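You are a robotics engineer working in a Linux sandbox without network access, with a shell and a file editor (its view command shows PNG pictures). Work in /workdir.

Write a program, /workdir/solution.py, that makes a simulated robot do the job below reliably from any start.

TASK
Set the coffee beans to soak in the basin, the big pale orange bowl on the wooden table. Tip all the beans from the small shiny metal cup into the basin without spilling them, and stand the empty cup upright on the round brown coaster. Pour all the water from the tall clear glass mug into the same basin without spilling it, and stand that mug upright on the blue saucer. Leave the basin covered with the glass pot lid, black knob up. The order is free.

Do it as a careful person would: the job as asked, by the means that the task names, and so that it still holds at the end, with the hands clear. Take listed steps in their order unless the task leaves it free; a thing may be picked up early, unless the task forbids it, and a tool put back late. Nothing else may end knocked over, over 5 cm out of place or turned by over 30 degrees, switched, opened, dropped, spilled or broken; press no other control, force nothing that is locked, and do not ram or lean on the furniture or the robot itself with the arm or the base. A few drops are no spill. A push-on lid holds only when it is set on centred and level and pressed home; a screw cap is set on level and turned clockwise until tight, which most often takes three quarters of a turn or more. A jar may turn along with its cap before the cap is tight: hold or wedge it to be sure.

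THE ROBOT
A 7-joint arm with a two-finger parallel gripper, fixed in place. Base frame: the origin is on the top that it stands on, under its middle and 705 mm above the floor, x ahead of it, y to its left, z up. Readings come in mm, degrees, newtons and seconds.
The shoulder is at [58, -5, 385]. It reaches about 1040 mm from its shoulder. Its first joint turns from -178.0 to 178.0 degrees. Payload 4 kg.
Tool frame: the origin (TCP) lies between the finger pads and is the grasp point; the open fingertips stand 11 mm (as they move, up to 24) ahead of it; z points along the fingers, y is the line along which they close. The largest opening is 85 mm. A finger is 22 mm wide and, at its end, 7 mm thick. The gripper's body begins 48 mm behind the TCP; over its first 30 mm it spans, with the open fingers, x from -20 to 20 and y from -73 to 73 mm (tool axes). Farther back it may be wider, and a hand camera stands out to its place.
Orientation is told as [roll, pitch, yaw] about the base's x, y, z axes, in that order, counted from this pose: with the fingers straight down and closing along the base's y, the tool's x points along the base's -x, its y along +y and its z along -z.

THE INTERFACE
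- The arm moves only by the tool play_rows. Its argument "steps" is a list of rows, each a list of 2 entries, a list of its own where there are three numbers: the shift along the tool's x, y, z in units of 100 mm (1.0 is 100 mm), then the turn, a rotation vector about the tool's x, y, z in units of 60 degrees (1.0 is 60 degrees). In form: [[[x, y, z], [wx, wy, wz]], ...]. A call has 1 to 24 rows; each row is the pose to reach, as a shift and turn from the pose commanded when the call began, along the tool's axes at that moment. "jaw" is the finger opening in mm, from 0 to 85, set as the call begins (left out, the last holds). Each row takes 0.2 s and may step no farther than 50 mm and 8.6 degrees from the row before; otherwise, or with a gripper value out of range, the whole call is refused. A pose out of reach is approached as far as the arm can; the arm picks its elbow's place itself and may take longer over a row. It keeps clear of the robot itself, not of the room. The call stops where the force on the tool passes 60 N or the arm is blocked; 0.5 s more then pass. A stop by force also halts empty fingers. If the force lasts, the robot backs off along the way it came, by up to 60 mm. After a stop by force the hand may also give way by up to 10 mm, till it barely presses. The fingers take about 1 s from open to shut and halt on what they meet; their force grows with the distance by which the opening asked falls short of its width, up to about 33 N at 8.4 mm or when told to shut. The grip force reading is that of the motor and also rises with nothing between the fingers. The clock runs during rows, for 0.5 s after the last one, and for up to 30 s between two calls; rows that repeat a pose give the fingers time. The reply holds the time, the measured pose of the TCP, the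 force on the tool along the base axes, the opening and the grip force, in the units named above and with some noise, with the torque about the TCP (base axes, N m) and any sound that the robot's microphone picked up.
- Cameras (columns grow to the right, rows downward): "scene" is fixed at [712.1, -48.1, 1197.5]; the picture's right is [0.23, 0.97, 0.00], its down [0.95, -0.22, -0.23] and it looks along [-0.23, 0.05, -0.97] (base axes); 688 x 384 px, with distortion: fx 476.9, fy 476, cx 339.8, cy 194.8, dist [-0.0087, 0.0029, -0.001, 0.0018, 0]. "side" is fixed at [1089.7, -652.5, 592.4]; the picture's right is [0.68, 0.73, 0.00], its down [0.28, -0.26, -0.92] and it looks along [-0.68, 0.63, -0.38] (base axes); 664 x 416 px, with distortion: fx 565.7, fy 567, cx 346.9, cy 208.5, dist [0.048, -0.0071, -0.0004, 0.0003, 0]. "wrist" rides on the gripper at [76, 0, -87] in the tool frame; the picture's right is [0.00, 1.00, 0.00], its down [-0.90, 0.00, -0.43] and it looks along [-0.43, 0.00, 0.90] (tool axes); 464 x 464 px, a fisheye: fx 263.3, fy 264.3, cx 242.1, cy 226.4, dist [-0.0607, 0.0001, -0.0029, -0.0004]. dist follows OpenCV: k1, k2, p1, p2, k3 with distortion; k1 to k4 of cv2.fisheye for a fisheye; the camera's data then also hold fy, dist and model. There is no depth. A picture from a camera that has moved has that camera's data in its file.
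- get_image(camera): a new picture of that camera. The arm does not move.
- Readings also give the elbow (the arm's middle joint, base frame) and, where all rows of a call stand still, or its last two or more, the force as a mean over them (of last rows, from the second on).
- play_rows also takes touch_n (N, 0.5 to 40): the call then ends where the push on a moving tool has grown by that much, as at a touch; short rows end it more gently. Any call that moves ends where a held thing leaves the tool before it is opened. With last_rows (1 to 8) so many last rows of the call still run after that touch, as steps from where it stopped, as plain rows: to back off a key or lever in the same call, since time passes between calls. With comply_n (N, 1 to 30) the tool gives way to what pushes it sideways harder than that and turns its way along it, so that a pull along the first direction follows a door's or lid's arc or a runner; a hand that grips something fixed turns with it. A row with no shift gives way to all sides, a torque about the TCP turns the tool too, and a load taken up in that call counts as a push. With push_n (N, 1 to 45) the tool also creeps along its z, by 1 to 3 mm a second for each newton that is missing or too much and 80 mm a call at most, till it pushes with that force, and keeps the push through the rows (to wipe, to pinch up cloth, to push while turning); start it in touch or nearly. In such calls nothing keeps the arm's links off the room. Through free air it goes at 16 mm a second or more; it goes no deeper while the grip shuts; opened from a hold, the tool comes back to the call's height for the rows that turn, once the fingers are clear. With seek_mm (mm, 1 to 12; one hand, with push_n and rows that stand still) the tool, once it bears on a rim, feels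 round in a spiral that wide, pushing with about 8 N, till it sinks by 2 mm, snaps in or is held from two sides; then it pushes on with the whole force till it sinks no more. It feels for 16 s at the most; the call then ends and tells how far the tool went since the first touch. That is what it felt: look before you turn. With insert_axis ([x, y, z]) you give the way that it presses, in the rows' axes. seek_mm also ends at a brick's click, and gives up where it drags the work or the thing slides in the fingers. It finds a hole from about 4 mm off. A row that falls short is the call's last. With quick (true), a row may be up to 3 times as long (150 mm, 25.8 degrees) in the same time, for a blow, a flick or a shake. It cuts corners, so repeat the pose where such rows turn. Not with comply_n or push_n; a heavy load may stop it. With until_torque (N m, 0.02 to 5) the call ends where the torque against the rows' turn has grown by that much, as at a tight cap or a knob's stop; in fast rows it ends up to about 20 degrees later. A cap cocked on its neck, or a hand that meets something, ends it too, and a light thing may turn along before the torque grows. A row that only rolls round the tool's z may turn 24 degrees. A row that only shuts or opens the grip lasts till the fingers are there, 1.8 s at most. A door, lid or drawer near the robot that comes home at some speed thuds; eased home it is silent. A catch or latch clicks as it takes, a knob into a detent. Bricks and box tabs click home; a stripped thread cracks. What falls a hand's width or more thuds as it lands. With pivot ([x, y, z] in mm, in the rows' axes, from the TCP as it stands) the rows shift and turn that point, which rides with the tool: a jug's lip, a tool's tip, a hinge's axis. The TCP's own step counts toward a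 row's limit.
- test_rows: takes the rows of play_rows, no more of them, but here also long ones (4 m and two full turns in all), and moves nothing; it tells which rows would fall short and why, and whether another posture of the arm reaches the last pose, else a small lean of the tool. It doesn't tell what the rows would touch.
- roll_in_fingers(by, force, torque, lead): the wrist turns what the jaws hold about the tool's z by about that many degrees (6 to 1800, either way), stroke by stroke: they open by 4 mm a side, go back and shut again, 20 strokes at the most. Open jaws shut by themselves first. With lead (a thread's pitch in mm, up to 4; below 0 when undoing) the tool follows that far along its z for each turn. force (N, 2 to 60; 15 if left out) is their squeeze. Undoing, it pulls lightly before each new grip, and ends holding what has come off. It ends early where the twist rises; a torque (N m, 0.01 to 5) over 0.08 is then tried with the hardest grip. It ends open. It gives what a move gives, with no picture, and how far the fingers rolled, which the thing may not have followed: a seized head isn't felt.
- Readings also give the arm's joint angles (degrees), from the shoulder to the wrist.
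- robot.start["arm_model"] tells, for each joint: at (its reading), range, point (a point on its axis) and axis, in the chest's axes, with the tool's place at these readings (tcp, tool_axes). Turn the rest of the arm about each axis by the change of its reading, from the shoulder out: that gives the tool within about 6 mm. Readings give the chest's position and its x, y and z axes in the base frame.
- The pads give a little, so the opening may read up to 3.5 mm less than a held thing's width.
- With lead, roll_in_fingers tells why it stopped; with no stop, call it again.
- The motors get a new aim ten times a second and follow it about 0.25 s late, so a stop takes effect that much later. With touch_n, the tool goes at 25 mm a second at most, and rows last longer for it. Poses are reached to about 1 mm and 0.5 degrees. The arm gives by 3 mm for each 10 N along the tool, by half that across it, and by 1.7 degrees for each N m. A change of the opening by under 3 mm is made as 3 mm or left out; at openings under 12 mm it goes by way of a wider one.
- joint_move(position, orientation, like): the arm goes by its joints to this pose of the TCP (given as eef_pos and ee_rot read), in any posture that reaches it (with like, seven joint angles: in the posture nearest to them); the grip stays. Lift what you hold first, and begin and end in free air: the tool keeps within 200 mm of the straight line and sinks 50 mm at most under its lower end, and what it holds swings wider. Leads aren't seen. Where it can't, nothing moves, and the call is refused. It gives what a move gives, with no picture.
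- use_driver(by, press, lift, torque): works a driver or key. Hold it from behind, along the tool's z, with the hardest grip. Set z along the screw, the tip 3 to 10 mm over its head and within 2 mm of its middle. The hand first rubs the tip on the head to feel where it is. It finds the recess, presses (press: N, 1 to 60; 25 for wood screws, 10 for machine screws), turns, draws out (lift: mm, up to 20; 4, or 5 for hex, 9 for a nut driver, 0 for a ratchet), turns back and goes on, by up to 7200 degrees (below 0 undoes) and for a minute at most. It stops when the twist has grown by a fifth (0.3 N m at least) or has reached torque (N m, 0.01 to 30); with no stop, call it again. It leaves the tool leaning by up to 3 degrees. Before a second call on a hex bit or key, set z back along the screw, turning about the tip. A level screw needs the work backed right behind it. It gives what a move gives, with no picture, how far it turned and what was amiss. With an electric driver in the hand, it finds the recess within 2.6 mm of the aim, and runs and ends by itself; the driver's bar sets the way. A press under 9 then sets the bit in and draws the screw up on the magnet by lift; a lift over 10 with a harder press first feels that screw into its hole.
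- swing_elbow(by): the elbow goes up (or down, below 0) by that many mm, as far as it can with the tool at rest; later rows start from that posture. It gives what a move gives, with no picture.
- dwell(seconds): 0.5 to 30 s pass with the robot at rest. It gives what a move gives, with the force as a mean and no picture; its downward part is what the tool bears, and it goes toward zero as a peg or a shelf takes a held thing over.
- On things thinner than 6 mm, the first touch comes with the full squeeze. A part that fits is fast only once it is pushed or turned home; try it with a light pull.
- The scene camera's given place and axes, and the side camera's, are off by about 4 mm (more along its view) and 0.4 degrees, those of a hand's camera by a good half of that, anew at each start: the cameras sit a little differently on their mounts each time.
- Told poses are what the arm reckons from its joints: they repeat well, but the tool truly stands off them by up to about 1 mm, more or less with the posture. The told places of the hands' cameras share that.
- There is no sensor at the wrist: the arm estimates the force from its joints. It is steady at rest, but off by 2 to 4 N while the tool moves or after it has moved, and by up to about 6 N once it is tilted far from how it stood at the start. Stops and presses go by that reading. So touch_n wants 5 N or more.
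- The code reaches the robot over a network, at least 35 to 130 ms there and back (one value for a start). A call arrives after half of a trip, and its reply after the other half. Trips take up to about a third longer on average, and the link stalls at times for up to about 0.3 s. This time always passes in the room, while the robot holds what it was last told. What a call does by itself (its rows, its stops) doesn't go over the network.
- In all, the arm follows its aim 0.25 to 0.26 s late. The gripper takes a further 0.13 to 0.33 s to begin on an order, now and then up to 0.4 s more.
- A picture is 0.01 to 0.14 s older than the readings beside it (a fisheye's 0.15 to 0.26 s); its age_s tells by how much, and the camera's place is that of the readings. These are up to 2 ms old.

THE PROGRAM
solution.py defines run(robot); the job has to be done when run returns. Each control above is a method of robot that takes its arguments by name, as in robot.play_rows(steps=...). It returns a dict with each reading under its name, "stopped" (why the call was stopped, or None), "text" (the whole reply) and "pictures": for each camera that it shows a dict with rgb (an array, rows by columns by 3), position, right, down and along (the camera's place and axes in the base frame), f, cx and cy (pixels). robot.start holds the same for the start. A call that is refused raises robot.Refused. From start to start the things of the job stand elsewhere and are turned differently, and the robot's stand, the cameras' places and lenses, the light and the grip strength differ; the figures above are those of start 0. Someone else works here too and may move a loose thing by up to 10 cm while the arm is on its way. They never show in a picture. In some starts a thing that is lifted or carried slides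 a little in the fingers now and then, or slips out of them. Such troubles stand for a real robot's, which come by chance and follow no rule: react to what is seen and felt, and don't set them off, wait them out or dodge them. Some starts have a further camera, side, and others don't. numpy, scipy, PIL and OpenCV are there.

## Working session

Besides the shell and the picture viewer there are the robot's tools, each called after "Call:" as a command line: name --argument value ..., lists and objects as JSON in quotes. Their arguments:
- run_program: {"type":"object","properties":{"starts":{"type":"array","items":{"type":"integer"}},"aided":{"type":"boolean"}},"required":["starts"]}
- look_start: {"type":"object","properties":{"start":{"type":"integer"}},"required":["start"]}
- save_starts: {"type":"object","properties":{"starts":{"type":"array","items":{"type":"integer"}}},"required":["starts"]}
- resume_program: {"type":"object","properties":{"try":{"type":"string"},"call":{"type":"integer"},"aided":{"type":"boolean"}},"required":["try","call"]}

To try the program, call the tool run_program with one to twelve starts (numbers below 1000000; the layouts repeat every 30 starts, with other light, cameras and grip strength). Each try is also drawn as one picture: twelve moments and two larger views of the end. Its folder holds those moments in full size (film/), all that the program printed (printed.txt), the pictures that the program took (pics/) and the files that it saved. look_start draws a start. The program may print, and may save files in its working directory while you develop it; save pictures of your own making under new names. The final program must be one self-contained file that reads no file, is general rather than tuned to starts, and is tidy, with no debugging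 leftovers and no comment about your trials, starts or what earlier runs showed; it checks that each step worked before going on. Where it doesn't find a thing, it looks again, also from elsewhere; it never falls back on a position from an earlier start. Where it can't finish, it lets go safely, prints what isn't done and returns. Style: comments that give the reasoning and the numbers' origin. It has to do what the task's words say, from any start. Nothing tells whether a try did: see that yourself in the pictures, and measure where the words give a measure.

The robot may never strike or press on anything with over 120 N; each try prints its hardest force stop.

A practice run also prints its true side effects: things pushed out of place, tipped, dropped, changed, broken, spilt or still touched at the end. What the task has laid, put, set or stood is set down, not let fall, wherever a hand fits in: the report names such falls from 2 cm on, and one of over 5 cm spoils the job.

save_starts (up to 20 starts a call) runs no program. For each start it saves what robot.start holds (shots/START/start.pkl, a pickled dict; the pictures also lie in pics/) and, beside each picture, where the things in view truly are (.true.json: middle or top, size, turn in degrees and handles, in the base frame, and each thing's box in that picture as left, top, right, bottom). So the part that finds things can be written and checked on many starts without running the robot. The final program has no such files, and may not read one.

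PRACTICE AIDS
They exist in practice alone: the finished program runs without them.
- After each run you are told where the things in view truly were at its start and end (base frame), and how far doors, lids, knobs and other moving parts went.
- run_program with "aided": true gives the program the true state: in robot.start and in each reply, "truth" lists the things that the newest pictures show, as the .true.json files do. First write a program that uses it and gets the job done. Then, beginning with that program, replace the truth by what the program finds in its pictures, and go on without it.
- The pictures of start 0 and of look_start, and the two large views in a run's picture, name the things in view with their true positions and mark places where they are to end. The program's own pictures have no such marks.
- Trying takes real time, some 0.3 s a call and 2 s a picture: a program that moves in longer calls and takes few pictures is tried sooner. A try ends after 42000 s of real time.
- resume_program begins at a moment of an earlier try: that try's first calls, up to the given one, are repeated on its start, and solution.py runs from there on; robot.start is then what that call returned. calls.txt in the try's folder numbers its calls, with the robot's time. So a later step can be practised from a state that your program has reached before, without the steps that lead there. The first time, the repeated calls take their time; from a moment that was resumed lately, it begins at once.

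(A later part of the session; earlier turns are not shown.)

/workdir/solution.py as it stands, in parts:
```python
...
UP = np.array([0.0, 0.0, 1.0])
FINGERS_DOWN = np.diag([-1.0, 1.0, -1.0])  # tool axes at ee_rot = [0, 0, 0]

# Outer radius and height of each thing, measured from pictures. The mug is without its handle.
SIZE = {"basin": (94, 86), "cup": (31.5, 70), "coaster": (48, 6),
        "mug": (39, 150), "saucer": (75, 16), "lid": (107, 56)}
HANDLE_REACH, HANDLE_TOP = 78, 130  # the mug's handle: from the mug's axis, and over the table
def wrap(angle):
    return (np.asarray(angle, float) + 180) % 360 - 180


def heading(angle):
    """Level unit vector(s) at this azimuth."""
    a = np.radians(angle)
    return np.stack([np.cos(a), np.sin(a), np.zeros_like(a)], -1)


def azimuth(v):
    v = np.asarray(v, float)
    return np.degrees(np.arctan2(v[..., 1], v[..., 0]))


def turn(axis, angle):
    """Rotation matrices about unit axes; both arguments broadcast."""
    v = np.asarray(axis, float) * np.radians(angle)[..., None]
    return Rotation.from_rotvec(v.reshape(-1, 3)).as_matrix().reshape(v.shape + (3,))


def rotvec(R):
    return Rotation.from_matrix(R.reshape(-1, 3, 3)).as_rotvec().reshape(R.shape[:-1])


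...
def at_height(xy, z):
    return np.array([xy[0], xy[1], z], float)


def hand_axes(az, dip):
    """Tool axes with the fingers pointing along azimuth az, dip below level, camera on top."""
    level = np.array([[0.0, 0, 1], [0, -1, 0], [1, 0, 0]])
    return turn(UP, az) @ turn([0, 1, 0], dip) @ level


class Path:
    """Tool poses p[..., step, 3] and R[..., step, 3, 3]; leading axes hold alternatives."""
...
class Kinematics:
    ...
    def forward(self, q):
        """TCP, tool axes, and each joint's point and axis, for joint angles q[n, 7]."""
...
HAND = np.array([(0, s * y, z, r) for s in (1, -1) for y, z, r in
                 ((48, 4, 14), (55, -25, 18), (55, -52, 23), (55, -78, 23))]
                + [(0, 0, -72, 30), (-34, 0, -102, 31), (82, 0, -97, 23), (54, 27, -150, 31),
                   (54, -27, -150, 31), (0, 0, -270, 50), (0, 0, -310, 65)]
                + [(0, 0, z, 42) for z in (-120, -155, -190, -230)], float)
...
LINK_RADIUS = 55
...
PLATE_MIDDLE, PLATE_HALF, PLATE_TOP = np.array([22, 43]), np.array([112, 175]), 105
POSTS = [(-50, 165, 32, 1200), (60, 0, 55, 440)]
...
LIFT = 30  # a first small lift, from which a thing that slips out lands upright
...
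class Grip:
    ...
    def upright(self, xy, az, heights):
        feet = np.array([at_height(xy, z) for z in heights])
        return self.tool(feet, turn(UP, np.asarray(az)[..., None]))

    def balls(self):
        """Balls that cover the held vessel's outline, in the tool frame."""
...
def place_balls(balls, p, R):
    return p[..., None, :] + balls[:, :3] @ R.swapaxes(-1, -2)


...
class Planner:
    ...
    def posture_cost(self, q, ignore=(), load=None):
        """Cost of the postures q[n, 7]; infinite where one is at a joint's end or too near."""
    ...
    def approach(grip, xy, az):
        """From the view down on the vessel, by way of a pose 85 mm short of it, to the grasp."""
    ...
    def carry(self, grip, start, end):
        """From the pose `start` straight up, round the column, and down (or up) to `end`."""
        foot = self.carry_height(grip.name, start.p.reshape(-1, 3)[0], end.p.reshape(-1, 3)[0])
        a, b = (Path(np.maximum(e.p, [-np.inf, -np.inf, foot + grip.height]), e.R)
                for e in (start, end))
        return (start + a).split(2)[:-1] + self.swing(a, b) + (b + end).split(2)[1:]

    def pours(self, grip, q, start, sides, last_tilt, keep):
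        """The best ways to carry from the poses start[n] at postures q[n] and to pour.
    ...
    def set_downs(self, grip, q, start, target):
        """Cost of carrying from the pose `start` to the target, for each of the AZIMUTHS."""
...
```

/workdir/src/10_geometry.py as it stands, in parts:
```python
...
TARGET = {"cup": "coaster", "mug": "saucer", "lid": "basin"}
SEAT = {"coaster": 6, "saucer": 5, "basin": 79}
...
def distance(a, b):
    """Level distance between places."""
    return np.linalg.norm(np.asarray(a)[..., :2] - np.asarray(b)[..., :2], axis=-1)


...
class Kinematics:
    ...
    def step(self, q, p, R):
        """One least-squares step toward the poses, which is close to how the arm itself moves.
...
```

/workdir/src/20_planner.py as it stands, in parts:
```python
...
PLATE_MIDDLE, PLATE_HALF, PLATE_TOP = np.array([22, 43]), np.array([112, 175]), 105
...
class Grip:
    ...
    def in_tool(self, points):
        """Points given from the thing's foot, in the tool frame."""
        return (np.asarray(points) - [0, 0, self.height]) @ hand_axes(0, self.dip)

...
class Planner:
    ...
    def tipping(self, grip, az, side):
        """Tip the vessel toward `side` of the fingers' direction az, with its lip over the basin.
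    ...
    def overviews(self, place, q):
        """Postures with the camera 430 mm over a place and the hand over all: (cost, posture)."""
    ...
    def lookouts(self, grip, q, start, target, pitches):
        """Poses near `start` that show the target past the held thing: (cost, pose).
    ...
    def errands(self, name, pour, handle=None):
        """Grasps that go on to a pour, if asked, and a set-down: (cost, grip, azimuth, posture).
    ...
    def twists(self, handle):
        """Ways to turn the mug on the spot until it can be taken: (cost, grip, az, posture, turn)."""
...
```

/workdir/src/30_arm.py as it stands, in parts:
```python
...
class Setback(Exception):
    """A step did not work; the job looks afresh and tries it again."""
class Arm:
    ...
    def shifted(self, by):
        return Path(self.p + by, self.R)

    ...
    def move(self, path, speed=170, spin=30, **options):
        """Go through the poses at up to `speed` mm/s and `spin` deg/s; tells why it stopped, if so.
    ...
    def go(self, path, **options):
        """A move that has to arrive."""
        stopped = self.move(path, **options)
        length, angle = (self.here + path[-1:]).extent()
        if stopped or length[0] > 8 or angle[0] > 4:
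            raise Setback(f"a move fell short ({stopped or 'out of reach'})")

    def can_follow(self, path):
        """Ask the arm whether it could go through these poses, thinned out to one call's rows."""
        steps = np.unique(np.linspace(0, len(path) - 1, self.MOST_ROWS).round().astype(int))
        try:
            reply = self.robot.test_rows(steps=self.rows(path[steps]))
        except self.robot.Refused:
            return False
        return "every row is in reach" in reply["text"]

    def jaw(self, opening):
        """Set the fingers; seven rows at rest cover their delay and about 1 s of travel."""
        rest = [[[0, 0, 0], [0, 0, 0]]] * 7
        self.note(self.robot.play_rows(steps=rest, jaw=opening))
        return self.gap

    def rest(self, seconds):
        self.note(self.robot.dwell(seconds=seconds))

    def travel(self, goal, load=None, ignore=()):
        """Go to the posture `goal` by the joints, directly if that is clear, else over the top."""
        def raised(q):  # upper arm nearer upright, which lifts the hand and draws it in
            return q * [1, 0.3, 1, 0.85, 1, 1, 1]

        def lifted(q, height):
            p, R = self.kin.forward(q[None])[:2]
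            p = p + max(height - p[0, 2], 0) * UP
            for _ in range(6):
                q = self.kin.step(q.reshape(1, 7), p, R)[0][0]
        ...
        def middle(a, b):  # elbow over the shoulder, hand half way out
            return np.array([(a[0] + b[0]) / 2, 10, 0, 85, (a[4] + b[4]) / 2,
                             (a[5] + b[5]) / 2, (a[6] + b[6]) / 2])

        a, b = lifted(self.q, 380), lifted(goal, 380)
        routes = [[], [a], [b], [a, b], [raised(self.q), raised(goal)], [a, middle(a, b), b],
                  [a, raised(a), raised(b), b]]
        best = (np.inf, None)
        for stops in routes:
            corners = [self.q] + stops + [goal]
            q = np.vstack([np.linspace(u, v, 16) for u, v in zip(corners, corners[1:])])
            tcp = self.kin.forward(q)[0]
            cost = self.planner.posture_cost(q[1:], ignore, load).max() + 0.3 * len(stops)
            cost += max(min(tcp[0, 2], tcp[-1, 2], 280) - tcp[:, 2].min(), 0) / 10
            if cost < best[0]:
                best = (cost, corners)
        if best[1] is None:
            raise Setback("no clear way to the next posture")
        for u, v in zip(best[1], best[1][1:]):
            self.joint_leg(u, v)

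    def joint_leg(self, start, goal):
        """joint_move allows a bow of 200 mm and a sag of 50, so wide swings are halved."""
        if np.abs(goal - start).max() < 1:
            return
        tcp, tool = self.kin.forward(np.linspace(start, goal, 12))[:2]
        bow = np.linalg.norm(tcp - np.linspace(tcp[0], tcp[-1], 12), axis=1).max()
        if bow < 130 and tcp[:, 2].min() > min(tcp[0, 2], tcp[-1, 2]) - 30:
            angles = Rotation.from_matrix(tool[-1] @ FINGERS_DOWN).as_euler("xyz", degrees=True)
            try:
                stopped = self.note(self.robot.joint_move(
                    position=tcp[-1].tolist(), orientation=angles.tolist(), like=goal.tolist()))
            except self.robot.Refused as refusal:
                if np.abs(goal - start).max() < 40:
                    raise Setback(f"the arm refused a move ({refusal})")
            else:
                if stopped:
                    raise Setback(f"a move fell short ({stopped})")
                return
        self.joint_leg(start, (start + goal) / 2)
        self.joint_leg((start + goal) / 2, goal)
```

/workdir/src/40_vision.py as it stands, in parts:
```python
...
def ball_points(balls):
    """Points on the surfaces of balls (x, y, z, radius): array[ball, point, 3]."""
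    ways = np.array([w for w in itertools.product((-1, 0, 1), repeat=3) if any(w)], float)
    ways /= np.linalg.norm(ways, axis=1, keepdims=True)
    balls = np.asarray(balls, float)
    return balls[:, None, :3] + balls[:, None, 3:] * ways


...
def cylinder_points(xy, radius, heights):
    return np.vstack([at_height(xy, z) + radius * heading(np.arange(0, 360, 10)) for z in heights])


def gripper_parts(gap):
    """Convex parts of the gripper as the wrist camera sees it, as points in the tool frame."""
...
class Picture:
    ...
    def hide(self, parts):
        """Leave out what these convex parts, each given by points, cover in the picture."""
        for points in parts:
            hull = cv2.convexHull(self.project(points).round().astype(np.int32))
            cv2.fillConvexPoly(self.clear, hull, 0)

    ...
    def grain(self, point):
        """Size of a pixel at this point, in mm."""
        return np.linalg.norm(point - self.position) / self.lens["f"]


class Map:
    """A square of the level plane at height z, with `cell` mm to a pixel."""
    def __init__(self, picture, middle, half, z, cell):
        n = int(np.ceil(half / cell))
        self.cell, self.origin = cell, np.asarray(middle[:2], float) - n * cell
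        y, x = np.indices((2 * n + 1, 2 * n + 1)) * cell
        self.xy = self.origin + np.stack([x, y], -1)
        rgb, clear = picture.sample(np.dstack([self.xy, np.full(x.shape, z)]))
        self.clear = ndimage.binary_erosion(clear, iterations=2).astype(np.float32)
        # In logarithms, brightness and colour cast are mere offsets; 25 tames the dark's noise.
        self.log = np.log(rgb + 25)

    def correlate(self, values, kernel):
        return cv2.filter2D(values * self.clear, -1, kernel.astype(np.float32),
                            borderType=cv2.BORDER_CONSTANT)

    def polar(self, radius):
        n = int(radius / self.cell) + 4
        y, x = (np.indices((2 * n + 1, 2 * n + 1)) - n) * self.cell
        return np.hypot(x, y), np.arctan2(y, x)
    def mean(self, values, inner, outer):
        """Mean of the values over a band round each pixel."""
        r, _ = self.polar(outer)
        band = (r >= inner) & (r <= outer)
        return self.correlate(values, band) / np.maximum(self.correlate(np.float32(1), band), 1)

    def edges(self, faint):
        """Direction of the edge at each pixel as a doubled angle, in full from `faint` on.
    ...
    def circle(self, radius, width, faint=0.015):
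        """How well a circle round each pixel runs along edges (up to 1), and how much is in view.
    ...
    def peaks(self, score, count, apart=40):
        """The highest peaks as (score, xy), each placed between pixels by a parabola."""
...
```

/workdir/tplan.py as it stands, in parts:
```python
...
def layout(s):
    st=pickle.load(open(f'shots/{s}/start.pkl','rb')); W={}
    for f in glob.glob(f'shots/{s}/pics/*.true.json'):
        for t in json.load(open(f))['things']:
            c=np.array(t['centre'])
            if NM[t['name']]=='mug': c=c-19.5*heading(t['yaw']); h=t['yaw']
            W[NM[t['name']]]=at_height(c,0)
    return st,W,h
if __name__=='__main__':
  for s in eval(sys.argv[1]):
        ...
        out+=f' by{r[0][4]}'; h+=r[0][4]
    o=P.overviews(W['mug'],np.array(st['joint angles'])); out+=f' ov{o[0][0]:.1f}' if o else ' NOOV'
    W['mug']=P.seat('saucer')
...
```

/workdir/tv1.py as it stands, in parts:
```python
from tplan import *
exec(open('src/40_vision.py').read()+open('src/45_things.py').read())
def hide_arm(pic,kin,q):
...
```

```bash
cd /workdir; cat > src/45_things.py <<'E'


def ramp(value, none, full):
    """0 at `none`, 1 at `full`, linear between."""
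    return np.clip((value - none) / (full - none), 0, 1)


# Each thing's clearest circle: its radius, and its height over the thing's foot.
OUTLINE = {"basin": (93, 85), "cup": (30.5, 70), "coaster": (47.5, 5),
           "mug": (37.5, 149), "saucer": (74, 15), "lid": (18.5, 52)}


class Search:
    """Where a thing may stand in one picture: a score from 0 to 1 for each place on a map.

    The colour limits lie well outside the spread of the things' colours, in logarithms, over
    pictures in many lights: bluishness (blue over red) is about -0.7 for the table's wood, -0.5
    for basin and coaster, -0.1 for grey and +0.4 for the saucer.
    """

    def __init__(self, picture, middle, half, cell):
        self.picture, self.middle, self.half, self.cell = picture, middle, half, cell

    def map(self, z):
        return Map(self.picture, self.middle, self.half, self.middle[2] + z, self.cell)

    def outline(self, radius, z):
        """A map, the circle score on it, and brightness and bluishness inside and round the circle."""
        m = self.map(z)
        score, seen = m.circle(radius, 1.2)
        inside = [m.mean(v, 0, 0.85 * radius) for v in (m.light, m.blue)]
        around = [m.mean(v, radius + 6, radius + 22) for v in (m.light, m.blue)]
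        return m, np.maximum(score, 0) * ramp(seen, 0.2, 0.4), inside, around

    def cup(self):
        """With beans in it, it is black inside, and stands out against wood."""
        m, score, (light, _), (light_around, blue_around) = self.outline(29, 70)
        return m, score * ramp(light_around - light, 0.6, 1.0) * ramp(blue_around, -0.1, -0.25)

    def empty_cup(self):
        m, score, (_, blue), (_, blue_around) = self.outline(*OUTLINE["cup"])
        return m, score * ramp(blue - blue_around, 0.0, 0.15)

    def coaster(self):
        """Evenly brown, darker and less yellow than the table."""
        radius = OUTLINE["coaster"][0]
        m, score, (light, blue), (light_around, _) = self.outline(*OUTLINE["coaster"])
        spread = np.sqrt(np.maximum(m.mean(m.light**2, 0, 0.85 * radius) - light**2, 0))
        green = m.mean(m.green, 0, 0.85 * radius) - m.mean(m.green, radius + 6, radius + 22)
        return m, (score * ramp(light_around - light, -0.1, 0.02) * ramp(blue, -0.2, -0.35)
                   * ramp(spread, 0.13, 0.07) * ramp(green, -0.005, -0.025))

    def saucer(self):
        m, score, (light, blue), (_, blue_around) = self.outline(*OUTLINE["saucer"])
        return m, (score * ramp(blue, 0, 0.12) * ramp(blue - blue_around, 0.1, 0.3)
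                   * ramp(light, 4.2, 4.6))

    def basin(self):
        """Its wall is orange, and less yellow than the table."""
        m, score, _, _ = self.outline(*OUTLINE["basin"])
        return m, (score * ramp(m.mean(m.blue, 70, 86), -0.1, -0.22)
                   * ramp(m.mean(m.green, 70, 86), 0.01, -0.01))

    def lid(self):
        """A black knob with the steel rim round it."""
        m, score, (light, _), (light_around, _) = self.outline(*OUTLINE["lid"])
        rim = np.maximum(self.map(4).circle(106, 2)[0], 0)
        rim = ndimage.maximum_filter(rim, 1 + 2 * int(4 / self.cell))
        return m, np.sqrt(score * rim) * ramp(light_around - light, 0.2, 0.5)

    def empty_mug(self):
        m = self.map(OUTLINE["mug"][1])
        rim, seen = m.circle(OUTLINE["mug"][0], 1.2, faint=0.01)
        return m, np.maximum(rim, 0) * ramp(seen, 0.2, 0.4)

    def mug(self):
        """The glass rim, and under it the water, which shows as a grey disc 40 to 65 mm up."""
        m, rim = self.empty_mug()
        water = 0
        for z in (42, 51, 60):
            _, score, (light, blue), (light_around, blue_around) = self.outline(35, z)
            grey = ramp(blue - blue_around, 0.0, 0.08) * ramp(light_around - light, 0.6, 0.4)
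            grey *= ramp(blue, 0.1, 0) * ramp(blue_around, -0.15, -0.3)
            water = np.maximum(water, score * grey)
        return m, np.sqrt(rim * ndimage.maximum_filter(water, 1 + 2 * int(2 / self.cell)))


def refine(picture, name, place):
    """The thing's place from its outline alone, on a map as fine as the picture."""
    radius, z = OUTLINE[name]
    cell = max(0.8 * picture.grain(place + z * UP), 0.6)
    m = Map(picture, place, radius + 16, place[2] + z, cell)
    score = np.where(distance(m.xy, place) < 7, m.circle(radius, 1.2, faint=0.03)[0], -1)
    return at_height(m.peaks(score, 1)[0][1], place[2])


def handle_direction(picture, place):
    """Azimuth of the mug's handle, from above: its top is a strip 10 mm wide that runs outward."""
    m = Map(picture, place, 100, place[2] + HANDLE_TOP - 7, 0.8)
    angles = np.arange(-180, 180, 2.0)
    fields = m.edges(0.01)

    def along(offset):
        xy = (place + np.arange(49, 73)[:, None, None] * heading(angles)
              + offset * heading(angles + 90))[..., :2]
        c, s = (m.read(field * m.clear, xy).mean(0) for field in fields)
        return -c * np.cos(np.radians(2 * angles)) - s * np.sin(np.radians(2 * angles))

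    score = np.minimum(along(4.5), along(-4.5)) - (along(13) + along(-13)) / 2
    return float(angles[score.argmax()])
E
python3 - <<'E'
s=open('src/40_vision.py').read()
s=s.replace('''        self.log = np.log(rgb + 25)
''','''        self.log = np.log(rgb + 25)
        red, green, blue = np.moveaxis(self.log, -1, 0)
        self.light, self.blue = self.log.mean(-1), blue - red
        self.green = green - (red + blue) / 2

    def read(self, values, xy):
        pixels = ((xy - self.origin) / self.cell).astype(np.float32)
        return cv2.remap(values, pixels, None, cv2.INTER_LINEAR)
''')
open('src/40_vision.py','w').write(s)
E
cat > src/50_job.py <<'E'


# ----------------------------------------------------------------------------------------------
# The job.
# ----------------------------------------------------------------------------------------------

LIKELY, SURE = 0.4, 0.7  # search scores: worth a closer look, and beyond doubt
NEARBY = 135  # a thing is first sought this far round its last place, as it may be moved by 100
WIDTH = {"cup": 61.5, "mug": 76.5, "lid": 36.5}  # what the opening reads with the thing held
ON_TARGET = {"cup": 12, "mug": 9, "lid": 9}  # how far off its target's middle a thing may stand


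class Job:
    def __init__(self, robot):
        self.robot = robot
        self.where = {}
        self.planner = Planner(Kinematics(robot.start), self.where)
        self.arm = Arm(robot, self.planner)
        self.missing = set(SIZE)  # to be sought all over the table
        self.unsure = set()  # to be confirmed from close by before the hand goes low
        self.refuted = []  # (name, place) where a closer look found nothing
        self.handle = None  # azimuth of the mug's handle
        self.held = None  # the Grip on what is in the hand
        self.way_back = None  # the path that rights a tipped vessel
        self.emptied = set()
        self.camera_error = 0.0  # how far the wrist camera's told place is off along the tool's y

    # -- looking -------------------------------------------------------------------------------

    def wrist_picture(self):
        arm, data = self.arm, self.robot.get_image(camera="wrist")["pictures"]["wrist"]
        picture = Picture(data, -self.camera_error * arm.R[:, 1])
        parts = gripper_parts(arm.gap)
        if self.held and self.held.name == "cup":
            parts.append(self.held.in_tool(cylinder_points((0, 0), 35, (0, 72))))
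        picture.hide(arm.p + part @ arm.R.T for part in parts)
        return picture

    def scene_picture(self):
        picture = Picture(self.robot.get_image(camera="scene")["pictures"]["scene"])
        tcp, tool, joints, _ = (a[0] for a in self.planner.kin.forward(self.arm.q[None]))
        hand = ball_points(np.c_[place_balls(HAND, tcp, tool), HAND[:, 3] + 6])
        links = [at_height(joints[0], PLATE_TOP), *joints[[1, 3, 5]]]
        links = ball_points(np.c_[links, np.full(4, LINK_RADIUS + 7)])
        picture.hide([*hand, *(np.vstack(links[i:i + 2]) for i in range(3)),
                      cylinder_points(POSTS[0], 36, (PLATE_TOP, 1000))])
        return picture

    def search(self, name, picture, middle, half):
        """The best match round a place, as (score, place)."""
        search = Search(picture, middle, half, 2 if picture.fisheye else 3)
        m, score = getattr(search, "empty_" + name if name in self.emptied else name)()
        score[distance(m.xy, self.planner.kin.shoulder) > 1040] = 0
        for other, place in self.where.items():
            pair = TARGET.get(name) == other or TARGET.get(other) == name
            stacked = pair and max(place[2], middle[2]) > 0
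            in_hand = self.held and self.held.name == other
            if other != name and other not in self.missing and not stacked and not in_hand:
                score[distance(m.xy, place) < SIZE[name][0] + SIZE[other][0] - 30] = 0
        if name in self.missing:
            for place in (place for other, place in self.refuted if other == name):
                score[distance(m.xy, place) < 40] *= 0.5
        best, xy = m.peaks(score, 1)[0]
        return best, at_height(xy, middle[2])

    def locate(self, name, picture):
        """Measure a thing's place in a wrist picture; tells whether the thing is there."""
        score, place = self.search(name, picture, self.where[name], NEARBY)
        if score < LIKELY:
            return False
        self.where[name] = refine(picture, name, place)
        return True

    def lose(self, name):
        self.missing.add(name)
        self.refuted.append((name, self.where[name]))
        return Setback(f"the {name} is not where it was")

    def take_stock(self, picture, middle, half):
        """Seek what is missing, the plainest things first, and note what has been moved."""
        for name in ("saucer", "lid", "cup", "basin", "coaster", "mug"):
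            if self.held and self.held.name == name:
                continue
            if name in self.missing:
                score, place = self.search(name, picture, at_height(middle, 0), half)
                found = score > (0.25 if name == "mug" else LIKELY)  # glass shows faintly
            else:
                score, place = self.search(name, picture, self.where[name], NEARBY)
                # The scene camera's own error reaches 25 mm.
                found = (score > (0.5 if name == "mug" else SURE) and name not in self.emptied
                         and distance(place, self.where[name]) > 30)
            if found:
                self.where[name] = place
                self.missing.discard(name)
                if name == "mug" or score < SURE:
                    self.unsure.add(name)

    def survey(self):
        """Bring all places up to date, by the scene camera and, failing that, the wrist's."""
        shoulder, scene = self.planner.kin.shoulder, self.robot.start["pictures"]["scene"]
        for swing in (0, 45, -90):  # the arm may hide a thing
            goal = self.arm.q + [swing, 0, 0, 0, 0, 0, 0]
            ignore, load = ([self.held.name], self.held.balls()) if self.held else ((), None)
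            way = np.linspace(self.arm.q, goal, 12)
            if not swing or self.planner.posture_cost(way, ignore, load).max() < 3:
                self.arm.joint_leg(self.arm.q, goal)
                self.take_stock(self.scene_picture(), shoulder, 1040)
            if not self.missing:
                break
        if not self.held:
            table = azimuth(np.mean([scene["position"], *self.where.values()], 0) - shoulder)
            for bearing, reach in itertools.product((0, 35, 70, -35, -70), (380, 720)):
                spot = shoulder + reach * heading(table + bearing)
                if self.missing and self.hover(spot):
                    self.take_stock(self.wrist_picture(), spot, 300)
            for name in sorted(self.unsure - self.missing):
                self.inspect(name)
        if self.missing:
            raise Setback("not found: " + ", ".join(sorted(self.missing)))

    def hover(self, place):
        """Put the wrist camera high over a place, if the arm can."""
        for _, posture in self.planner.overviews(place, self.arm.q):
            if self.arm.travel(posture):
                return True
        return False

    def inspect(self, name):
        """Confirm a thing from high above, and see which way the mug's handle points."""
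        for _ in range(2):
            place = self.where[name]
            if not self.hover(place):
                break
            picture = self.wrist_picture()
            if not self.locate(name, picture):
                break
            if distance(place, self.where[name]) < 45:  # else the view is too oblique
                if name == "mug":
                    self.handle = handle_direction(picture, self.where[name])
                self.unsure.discard(name)
                return
        raise self.lose(name)

    def locate_past_load(self, target):
        """Measure the target from over it, or from beside it where the load hides it."""
        if self.locate(target, self.wrist_picture()):
            return
        grip, start = self.held, self.arm.here
        full = grip.name != "lid" and grip.name not in self.emptied
        pitches = (0,) if full or grip.name == "lid" else (0, 20, 45)
        for _, pose in self.planner.lookouts(grip, self.arm.q, start, target, pitches):
            self.arm.go(pose)
            found = self.locate(target, self.wrist_picture())
            self.arm.go(start)
            if found:
                return
        raise self.lose(target)

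    # -- handling ------------------------------------------------------------------------------

    def grasp(self, options):
        """Carry out the first grasp (cost, grip, azimuth, posture, ...) that the arm can get to."""
        option = next((option for option in options if self.arm.travel(option[3])), None)
        if option is None:
            raise Setback("no way to grasp")
        grip, az = option[1:3]
        name, planned = grip.name, self.where[grip.name]
        picture = self.wrist_picture()
        if not self.locate(name, picture):
            raise self.lose(name)
        if distance(planned, self.where[name]) > 30:
            self.unsure |= {name} & {"mug"}
            raise Setback(f"the {name} has been moved")
        if name == "mug":
            self.handle = handle_direction(picture, self.where[name])
            if abs(wrap(self.handle - az - grip.handle)) > 12:
                raise Setback("the mug's handle points another way")
        way = self.planner.approach(grip, self.where[name], az)
        self.arm.go(way[1:3])
        self.check_still_there(name)
        if self.arm.move(way[3:], speed=40, touch_n=8):
            raise Setback(f"the hand met something on its way round the {name}")
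        if abs(self.arm.jaw(0) - WIDTH[name]) > 5:
            raise Setback(f"the fingers missed the {name}")
        self.held = grip
        if name == "cup":  # the fingers have centred it, which shows the camera's sideways error
            self.calibrate()
        return option

    def check_still_there(self, name):
        picture = self.wrist_picture()
        score, place = self.search(name, picture, self.where[name], NEARBY)
        if distance(place, self.where[name]) > 10 and score > 0.5:
            self.where[name] = place
            self.unsure |= {name} & {"mug"}
            raise Setback(f"the {name} has been moved")

    def calibrate(self):
        picture = Picture(self.robot.get_image(camera="wrist")["pictures"]["wrist"])
        seen = refine(picture, "cup", at_height(self.arm.p, self.where["cup"][2]))
        self.camera_error = float((seen - self.arm.p) @ self.arm.R[:, 1])

    def check_grip(self):
        if abs(self.arm.gap - WIDTH[self.held.name]) > 5:
            raise Setback(f"the {self.held.name} has slipped out")
        self.wrist_picture()

    def lower(self, place, az):
        """Set what is held down on a place, by touch."""
        grip = self.held
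        above = grip.upright(place, az, LIFT)
        if self.arm.p[2] > above.p[0, 2]:
            self.arm.go(self.planner.carry(grip, self.arm.here, above)[-2:], speed=100)
        for _ in range(3):  # the force reading may jump in free air, so a high touch is repeated
            before = self.arm.p[2]
            if not self.arm.move(grip.upright(place, az, -14), speed=12, touch_n=6):
                raise Setback(f"nothing bears the {grip.name}")
            if self.arm.p[2] < place[2] + grip.height + 6 or before - self.arm.p[2] < 2:
                break
        self.arm.jaw(85)
        self.where[grip.name], self.held = place, None
        if grip.handle is not None:
            self.handle = az + grip.handle
        way = self.planner.approach(grip, place, az)[::-1]
        return Path(way.p + (self.arm.p - way.p[0]), way.R)

    def turn_mug(self):
        """Turn the mug where it stands, just off the table, so that its handle points away."""
        _, grip, az, _, by = self.grasp(self.planner.twists(self.handle))
        place = self.where["mug"]
        self.arm.go(grip.tool(place + 3 * UP, turn(UP, az + np.linspace(0, by, 9))), speed=20, spin=25)
        self.arm.go(self.lower(place, az + by)[1:], speed=100)

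    def pick_up(self, name):
        pour = name != "lid" and name not in self.emptied
        options = self.planner.errands(name, pour, self.handle if name == "mug" else None)
        for _ in range(3):
            if not options and name == "mug":
                self.turn_mug()
                options = self.planner.errands(name, pour, self.handle)
        self.grasp(options)
        self.arm.go(self.arm.shifted(LIFT * UP), speed=50)
        self.check_grip()

    def pour(self):
        grip, arm, planner = self.held, self.arm, self.planner
        for _ in range(3):
            for _, az, side, _ in planner.pours(grip, arm.q, arm.here):
                tips = planner.tipping(grip, az, side)[0]
                way = planner.carry(grip, arm.here, tips[:1])
                if arm.can_follow(way + tips):
                    break
            else:
                raise Setback(f"no way to pour from the {grip.name}")
            planned = self.where["basin"]
            arm.go(way[:-2])
            self.check_grip()
            self.locate_past_load("basin")
            if distance(planned, self.where["basin"]) < 30:
                break
        tips = planner.tipping(grip, az, side)[0]
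        self.way_back = tips[::-1]
        arm.go(tips[:6], spin=20)  # nothing leaves before 60 degrees
        self.wrist_picture()
        arm.go(tips[6:], spin=8)
        arm.rest(1.5)
        self.check_grip()
        arm.go(self.way_back)
        self.way_back = None
        self.check_grip()
        self.emptied.add(grip.name)

    def put_on_target(self):
        grip, arm, planner = self.held, self.arm, self.planner
        name, target = grip.name, TARGET[grip.name]
        for _ in range(3):
            seat = planner.seat(target)
            for _, az in planner.set_downs(grip, arm.q, arm.here, seat, [name, target]):
                way = planner.carry(grip, arm.here, grip.upright(seat, az, LIFT))
                if arm.can_follow(way):
                    break
            else:
                raise Setback(f"no way to set the {name} down")
            arm.go(way[:-2])
            self.check_grip()
            self.locate_past_load(target)
            if distance(seat, self.where[target]) < 30:
                break
        way = self.lower(planner.seat(target), az)
        arm.go(way[1:2], speed=80)
        self.wrist_picture()
        arm.go(way[2:], speed=120)

    def on_target(self, name):
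        picture = self.wrist_picture()
        for thing in (name, TARGET[name]):
            if not self.locate(thing, picture):
                self.inspect(thing)
        return distance(self.where[name], self.where[TARGET[name]]) < ON_TARGET[name]

    def recover(self):
        """Get to a safe state: what is held upright and lifted, or else the hand open and clear."""
        arm = self.arm
        if self.held and abs(arm.jaw(0) - WIDTH[self.held.name]) > 5:
            self.where[self.held.name] = at_height(arm.p, 0)
            self.unsure.add(self.held.name)
            self.held = None
        if self.way_back:
            nearest = np.abs(rotvec(self.way_back.R @ arm.R.T)).sum(1).argmin()
            arm.move(self.way_back[nearest:])
            self.way_back = None
        if not self.held and arm.p[2] < 200:
            arm.jaw(85)
            arm.move(arm.shifted(-70 * arm.R[:, 2]), speed=60)
        if arm.p[2] < 260:
            arm.move(arm.shifted((260 - arm.p[2]) * UP), speed=120)

    def errand(self, name):
        """Empty a vessel into the basin and stand it on its target, or put the lid on."""
        for _ in range(8):
            try:
                self.survey()
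                if not self.held:
                    self.pick_up(name)
                if name != "lid" and name not in self.emptied:
                    self.pour()
                self.put_on_target()
                if self.on_target(name):
                    return True
                print(f"The {name} stands off the middle of the {TARGET[name]}.")
            except Setback as setback:
                print(f"Looking again: {setback}.")
                self.recover()
        return False


def run(robot):
    job = Job(robot)
    for name in ("cup", "mug", "lid"):
        if not job.errand(name):
            print(f"Not done: {name}")
            return
    job.recover()
    print("Done.")
E
python3 - <<'E'
s=open('src/30_arm.py').read()
s=s.replace('''    def travel(self, goal, load=None, ignore=()):
        """Go to the posture `goal` by the joints, directly if that is clear, else over the top."""''','''    def travel(self, goal):
        """Take the empty hand to the posture `goal` by the joints; tells whether there is a way.

        It goes directly if that is clear, else over the top.
        """''')
s=s.replace("self.planner.posture_cost(q[1:], ignore, load).max()","self.planner.posture_cost(q[1:]).max()")
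s=s.replace('''            raise Setback("no clear way to the next posture")
        for u, v in zip(best[1], best[1][1:]):
            self.joint_leg(u, v)
''','''            return False
        for u, v in zip(best[1], best[1][1:]):
            self.joint_leg(u, v)
        return True
''')
open('src/30_arm.py','w').write(s)
E
cat > dev/harness.py <<'E'


# ---- development harness (not part of the final program) ----
import json, time, sys, pickle
np.set_printoptions(precision=1, suppress=True, linewidth=200)
NM={'cup of coffee beans':'cup','popcorn bowl':'basin','cork coaster':'coaster','glass mug':'mug','saucer':'saucer','glass pot lid':'lid'}
OVERRIDE=True
class Proxy:
    def __init__(s, robot):
        s.r=robot; s.start=robot.start; s.Refused=robot.Refused; s.T={}; s.job=None; s.n=0; s.t=0; s.rel=None; s.pics=[]; s.take(robot.start,'start')
    def place(s,n):
        t=s.T[n]; c=np.array(t['centre'],float)
        if n=='mug': c=c-19.5*heading(t['yaw'])
        return at_height(c,t['foot_top_z'][0])
    def take(s,o,what):
        for t in o.get('truth') or []:
            n=NM.get(t['name'])
            if not n: continue
            old=s.T.get(n); s.T[n]=t
            held=s.job and s.job.held and s.job.held.name==n
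            if old and not held and (np.abs(np.subtract(old['centre'],t['centre'])).max()>2 or abs(old['tilt']-t['tilt'])>1):
                print(f'    [{s.n}] TRUTH {n} moved during {what}',old['centre'],'->',t['centre'],'yaw',old['yaw'],t['yaw'],'tilt',t['tilt'])
    def __getattr__(s,k):
        f=getattr(s.r,k)
        def g(**a):
            o=f(**a); s.n+=1; s.take(o,k); who=[sys._getframe(i).f_code.co_name for i in (1,2,3)]
            if 't' in o: s.t=o['t']
            if k=='get_image':
                j=s.job; s.pics.append(dict(n=s.n,cam=a['camera'],who=who,p=j.arm.p.tolist(),R=j.arm.R.tolist(),q=j.arm.q.tolist(),gap=j.arm.gap,held=j.held and [j.held.name,j.held.dip,j.held.height,j.held.handle],emptied=sorted(j.emptied),err=j.camera_error,truth=dict(s.T),seen=[NM[t['name']] for t in o.get('truth') or [] if t['name'] in NM],where={k:v.tolist() for k,v in j.where.items()},pos=list(map(float,o['pictures'][a['camera']]['position']))))
                json.dump(s.pics,open('log.json','w'))
            elif 'eef_pos' in o:
                x=''; j=s.job
                if j.held and j.held.name in s.T and any(NM.get(t['name'])==j.held.name for t in o.get('truth') or []):
                    R=Rotation.from_euler('xyz',o['ee_rot'],degrees=True).as_matrix()@FINGERS_DOWN; A=R@hand_axes(0,j.held.dip).T
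                    t=s.T[j.held.name]; rel=(np.array(t['centre'])-o['eef_pos'])@A
                    x=f" rel {rel} tilt {t['tilt']} / {np.degrees(np.arccos(A[2,2])):.0f}"
                snd=o.get('sound') or o.get('sounds') or ''
                print(f"    [{s.n}] {o['t']:.1f} {k[:5]} {who[2] if who[1] in ('go','travel','joint_leg') else who[1]} {np.array(o['eef_pos'])} F{np.array(o['contact_force'])} gap {o['finger_gap']} {o['grip_force']}{x} {(o['stopped'] or '')[:70]} {snd}")
            return o
        return g
_init=Job.__init__
def _i(self,robot): _init(self,robot); robot.job=self
Job.__init__=_i
_locate=Job.locate
def _l(self,name,picture):
    P=self.robot; sc,pl=self.search(name,picture,self.where[name],NEARBY); old=self.where[name]; ok=_locate(self,name,picture)
    who=sys._getframe(1).f_code.co_name
    if name not in P.T: print(f'  locate {name} {who} score {sc:.2f} ok {ok} {self.where[name]}'); return ok
    tr=P.place(name); e=(self.where[name] if ok else pl)-tr; y=self.arm.R[:,1]
    print(f'  locate {name} {who} score {sc:.2f} ok {ok} err {e[:2]} lateral {e@y:.1f}')
    blind=self.held and self.held.name=='cup' and name=='coaster' and distance(self.arm.p,tr)<60
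    if OVERRIDE and not blind and distance(old,tr)<NEARBY and (not ok or distance(e,0*e)>7):
        print('  OVERRIDE',name); self.where[name]=at_height(tr,old[2]); return True
    return ok
Job.locate=_l
_hd=handle_direction
def handle_direction(picture,place):
    h=_hd(picture,place); T=PROXY.T
    if 'mug' not in T: print('  handle',h); return h
    e=float(wrap(h-T['mug']['yaw'])); print(f'  handle {h} err {e:.0f}')
    if OVERRIDE and abs(e)>6: print('  OVERRIDE handle'); return T['mug']['yaw']
    return h
_ts=Job.take_stock
def _t(self,*a):
    _ts(self,*a); P=self.robot
    print('  stock',{n:(int(distance(p,P.place(n))) if n in P.T else p.round().tolist()) for n,p in self.where.items()},'missing',self.missing,'unsure',self.unsure)
Job.take_stock=_t
_g=Job.grasp
def _gg(self,options):
    print('  GRASP',[(round(float(o[0]),1),o[1].name,o[1].dip,o[1].height,o[1].handle,round(float(o[2])))+tuple(o[4:]) for o in options[:2]]); o=_g(self,options); print('  camera error',round(self.camera_error,2)); return o
Job.grasp=_gg
_run=run
def run(robot):
    global PROXY
    PROXY=Proxy(robot); t=time.time(); _run(PROXY)
    print('END sim',PROXY.t,'calls',PROXY.n,'real',round(time.time()-t),'cpu',round(time.process_time()))
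E
cat > build.sh <<'E'
#!/bin/sh
cd /workdir; if [ "$1" = dev ]; then cat src/*.py dev/harness.py > solution.py; else cat src/*.py > solution.py; fi; python3 -m py_compile solution.py && wc -l solution.py
E
chmod +x build.sh; ./build.sh dev; python3 -m pyflakes solution.py 2>&1 | head
```

```text
1338 solution.py
python3.13: No module named pyflakes
```

```bash
cd /workdir; cat > mock.py <<'E'
import sys,glob,time,pickle,json
import tplan
exec(''.join(open(f).read() for f in sorted(glob.glob('src/*.py'))))
np.set_printoptions(precision=1,suppress=True,linewidth=170)
class Refused(Exception): pass
class Mock:
    Refused=Refused
    def __init__(s,seed,move=None,verbose=False):
        s.start,s.W,s.h=tplan.layout(seed); s.kin=Kinematics(s.start); s.q=np.array(s.start['joint angles'],float); s.gap=85.3; s.held=None; s.t=0; s.n=0; s.pics=0
        s.move=move; s.rng=np.random.default_rng(seed); s.mingap=(99,''); s.v=verbose; s.poured={}
    def pose(s): p,R=s.kin.forward(s.q[None])[:2]; return p[0],R[0]
    def reply(s,stopped=None):
        p,R=s.pose(); s.n+=1
        return {'t':s.t,'eef_pos':p.tolist(),'ee_rot':Rotation.from_matrix(R@FINGERS_DOWN).as_euler('xyz',degrees=True).tolist(),'joint angles':s.q.tolist(),'finger_gap':s.gap,'stopped':stopped,'text':'','contact_force':[0,0,0]}
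    def update(s):
        p,R=s.pose()
        if s.held:
            n,off,A=s.held; s.W[n]=p+R@off; M=R@A
            if n=='mug': s.h=float(azimuth(M[:,0]))
            if M[2,2]<-0.3: s.poured[n]=distance(s.W[n]+M[:,2]*SIZE[n][1],s.W['basin']).round()
        if s.move and s.move not in (s.held or ()) and distance(p,s.W[s.move])<200 and p[2]<300:
            for _ in range(100):
                new=s.W[s.move]+s.rng.uniform(50,100)*heading(s.rng.uniform(0,360))
                if all(distance(new,v)>SIZE[k][0]+SIZE[s.move][0]+30 for k,v in s.W.items() if k!=s.move) and distance(new,s.kin.shoulder)<940 and (np.abs(new[:2]-PLATE_MIDDLE)-PLATE_HALF).max()>SIZE[s.move][0]+15: s.W[s.move]=new; break
            s.move=None
    def play_rows(s,steps,jaw=None,touch_n=None):
        p0,R0=s.pose(); a=np.array(steps,float); assert 1<=len(a)<=24
        d=np.diff(np.r_[np.zeros((1,2,3)),a],axis=0); assert np.linalg.norm(d[:,0],axis=1).max()<=.5 and np.linalg.norm(d[:,1],axis=1).max()<=8.6/60,np.linalg.norm(d,axis=2).max(0)
        if jaw is not None:
            if jaw>80:
                s.gap=85.3
                if s.held: s.W[s.held[0]]=s.W[s.held[0]].copy()
                s.held=None
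            elif not s.held:
                s.gap=0
                for n in WIDTH:
                    if distance(p0,s.W[n])<12 and p0[2]<s.W[n][2]+SIZE[n][1]+8: s.held=(n,(s.W[n]-p0)@R0,R0.T@turn(UP,s.h)); s.gap=WIDTH[n]
        last=p0
        for sh,w in a:
            p=p0+R0@sh*100; R=R0@turn(w,60.); s.t+=max(.2,np.linalg.norm(p-last)/25 if touch_n else 0); last=p
            for _ in range(4): q,e,_=s.kin.step(s.q[None],p[None],R[None]); s.q=q[0]
            s.update()
            if e[0]>3: return s.reply('short')
            if s.held and touch_n:
                n=s.held[0]; floor=max([0]+[SEAT[k] for k in SEAT if distance(s.W[k],s.W[n])<SIZE[k][0]])
                if s.W[n][2]<floor: s.t+=.5; return s.reply('touch')
        s.t+=.5; return s.reply()
    def test_rows(s,steps): return {'text':'every row is in reach'}
    def dwell(s,seconds): s.t+=seconds; return s.reply()
    def joint_move(s,position,orientation,like): s.t+=1+np.abs(np.array(like)-s.q).max()/25; s.q=np.array(like); s.update(); return s.reply()
    def get_image(s,camera): s.pics+=1; return {'pictures':{camera:s.start['pictures'][camera]}}
def search(self,name,picture,middle,half):
    w=self.robot.W[name]
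    if self.held and self.held.name=='cup' and name=='coaster' and distance(self.arm.p,w)<60 and picture.fisheye: return 0.1,middle
    if np.abs(w-middle)[:2].max()>half: return 0.1,middle
    return 0.9,at_height(w+(0 if picture.fisheye else np.array([8,-9,0])),middle[2])
Job.search=search
def refine(picture,name,place): return place
def handle_direction(picture,place): return M.h
if __name__=='__main__':
  for seed in eval(sys.argv[1]):
    mv=sys.argv[2] if len(sys.argv)>2 else None
    if mv=='any': mv=list(SIZE)[(seed+seed//30)%6]
    M=Mock(seed,mv); t=time.time(); print('==',seed,mv); run(M)
    print('   sim %.0f calls %d pics %d cpu %.0f'%(M.t,M.n,M.pics,time.time()-t),{n:round(float(distance(M.W[n],M.W[k]))) for n,k in TARGET.items()},M.poured,flush=True)
E
export OMP_NUM_THREADS=1; (python3 mock.py "range(0,12,2)" any > o1.txt 2>&1 &) ; python3 mock.py "range(1,12,2)" any > o2.txt 2>&1; sleep 10; cat o1.txt o2.txt
```

```text
== 0 basin
Traceback (most recent call last):
  File "/workdir/mock.py", line 64, in <module>
    M=Mock(seed,mv); t=time.time(); print('==',seed,mv); run(M)
                                                         ~~~^^^
  File "<string>", line 1258, in run
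  File "<string>", line 1242, in errand
  File "<string>", line 1159, in pick_up
  File "<string>", line 1101, in grasp
  File "<string>", line 588, in jaw
  File "/workdir/mock.py", line 42, in play_rows
    s.update()
    ~~~~~~~~^^
  File "/workdir/mock.py", line 21, in update
    if s.move and s.move not in (s.held or ()) and distance(p,s.W[s.move])<200 and p[2]<300:
                  ^^^^^^^^^^^^^^^^^^^^^^^^^^^^
ValueError: The truth value of an array with more than one element is ambiguous. Use a.any() or a.all()
== 1 cup
Looking again: the cup has been moved.
Done.
   sim 229 calls 82 pics 43 cpu 19 {'cup': 0, 'mug': 0, 'lid': 0} {'cup': np.float64(13.0), 'mug': np.float64(13.0)}
== 3 mug
Traceback (most recent call last):
  File "/workdir/mock.py", line 64, in <module>
    M=Mock(seed,mv); t=time.time(); print('==',seed,mv); run(M)
                                                         ~~~^^^
  File "<string>", line 1258, in run
  File "<string>", line 1242, in errand
  File "<string>", line 1159, in pick_up
  File "<string>", line 1101, in grasp
  File "<string>", line 588, in jaw
  File "/workdir/mock.py", line 42, in play_rows
    s.update()
    ~~~~~~~~^^
  File "/workdir/mock.py", line 21, in update
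    if s.move and s.move not in (s.held or ()) and distance(p,s.W[s.move])<200 and p[2]<300:
                  ^^^^^^^^^^^^^^^^^^^^^^^^^^^^
ValueError: The truth value of an array with more than one element is ambiguous. Use a.any() or a.all()
```

```bash
cd /workdir; sed -i 's/s.move not in (s.held or ())/s.move!=(s.held or [0])[0]/' mock.py; export OMP_NUM_THREADS=1; (python3 mock.py "range(0,20,2)" any > o1.txt 2>&1 &) ; python3 mock.py "range(1,20,2)" any > o2.txt 2>&1; sleep 20; cat o1.txt o2.txt | sed 's/np.float64//g'
```

```text
== 0 basin
Done.
   sim 168 calls 58 pics 39 cpu 13 {'cup': 0, 'mug': 0, 'lid': 0} {'cup': (13.0), 'mug': (12.0)}
== 2 coaster
Looking again: no way to set the cup down.
Looking again: no way to set the cup down.
Looking again: no way to set the cup down.
Looking again: no way to set the cup down.
Looking again: no way to set the cup down.
Looking again: no way to set the cup down.
Looking again: no way to set the cup down.
Looking again: no way to set the cup down.
Not done: cup
   sim 74 calls 29 pics 20 cpu 12 {'cup': 74, 'mug': 242, 'lid': 494} {'cup': (13.0)}
== 4 saucer
Done.
   sim 168 calls 58 pics 39 cpu 13 {'cup': 0, 'mug': 0, 'lid': 0} {'cup': (13.0), 'mug': (12.0)}
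== 6 basin
Done.
   sim 169 calls 57 pics 39 cpu 13 {'cup': 0, 'mug': 0, 'lid': 0} {'cup': (13.0), 'mug': (12.0)}
== 8 coaster
Looking again: the coaster is not where it was.
Done.
   sim 180 calls 62 pics 42 cpu 13 {'cup': 0, 'mug': 0, 'lid': 0} {'cup': (13.0), 'mug': (12.0)}
== 10 saucer
Done.
   sim 174 calls 59 pics 39 cpu 18 {'cup': 0, 'mug': 0, 'lid': 0} {'cup': (13.0), 'mug': (12.0)}
== 12 basin
Done.
   sim 168 calls 59 pics 39 cpu 15 {'cup': 0, 'mug': 0, 'lid': 0} {'cup': (13.0), 'mug': (12.0)}
== 14 coaster
Done.
   sim 190 calls 67 pics 41 cpu 15 {'cup': 0, 'mug': 0, 'lid': 0} {'cup': (13.0), 'mug': (14.0)}
== 16 saucer
Done.
   sim 158 calls 56 pics 39 cpu 12 {'cup': 0, 'mug': 0, 'lid': 0} {'cup': (13.0), 'mug': (12.0)}
== 18 basin
Done.
   sim 188 calls 66 pics 41 cpu 14 {'cup': 0, 'mug': 0, 'lid': 0} {'cup': (13.0), 'mug': (14.0)}
== 1 cup
Looking again: the cup has been moved.
Done.
   sim 229 calls 82 pics 43 cpu 19 {'cup': 0, 'mug': 0, 'lid': 0} {'cup': (13.0), 'mug': (13.0)}
== 3 mug
Looking again: the mug has been moved.
Done.
   sim 170 calls 60 pics 40 cpu 19 {'cup': 0, 'mug': 0, 'lid': 0} {'cup': (13.0), 'mug': (12.0)}
== 5 lid
Looking again: the lid has been moved.
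Done.
   sim 216 calls 74 pics 41 cpu 15 {'cup': 0, 'mug': 0, 'lid': 0} {'cup': (13.0), 'mug': (14.0)}
== 7 cup
Looking again: the cup has been moved.
Done.
   sim 201 calls 70 pics 41 cpu 19 {'cup': 0, 'mug': 0, 'lid': 0} {'cup': (13.0), 'mug': (14.0)}
== 9 mug
Looking again: the mug has been moved.
Done.
   sim 178 calls 60 pics 40 cpu 20 {'cup': 0, 'mug': 0, 'lid': 0} {'cup': (13.0), 'mug': (12.0)}
== 11 lid
Looking again: the lid has been moved.
Done.
   sim 173 calls 57 pics 39 cpu 18 {'cup': 0, 'mug': 0, 'lid': 0} {'cup': (13.0), 'mug': (12.0)}
== 13 cup
Looking again: the cup has been moved.
Done.
   sim 168 calls 60 pics 39 cpu 20 {'cup': 0, 'mug': 0, 'lid': 0} {'cup': (13.0), 'mug': (12.0)}
== 15 mug
Looking again: the mug has been moved.
Looking again: the mug is not where it was.
Looking again: the mug is not where it was.
Looking again: the mug is not where it was.
Looking again: the mug is not where it was.
Looking again: the mug is not where it was.
Looking again: the mug is not where it was.
Looking again: the mug is not where it was.
Not done: mug
   sim 88 calls 30 pics 25 cpu 9 {'cup': 0, 'mug': 409, 'lid': 263} {'cup': (13.0)}
== 17 lid
Looking again: the lid has been moved.
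Done.
   sim 171 calls 60 pics 39 cpu 15 {'cup': 0, 'mug': 0, 'lid': 0} {'cup': (13.0), 'mug': (12.0)}
== 19 cup
Looking again: the cup has been moved.
Done.
   sim 188 calls 67 pics 39 cpu 19 {'cup': 0, 'mug': 0, 'lid': 0} {'cup': (13.0), 'mug': (12.0)}
```

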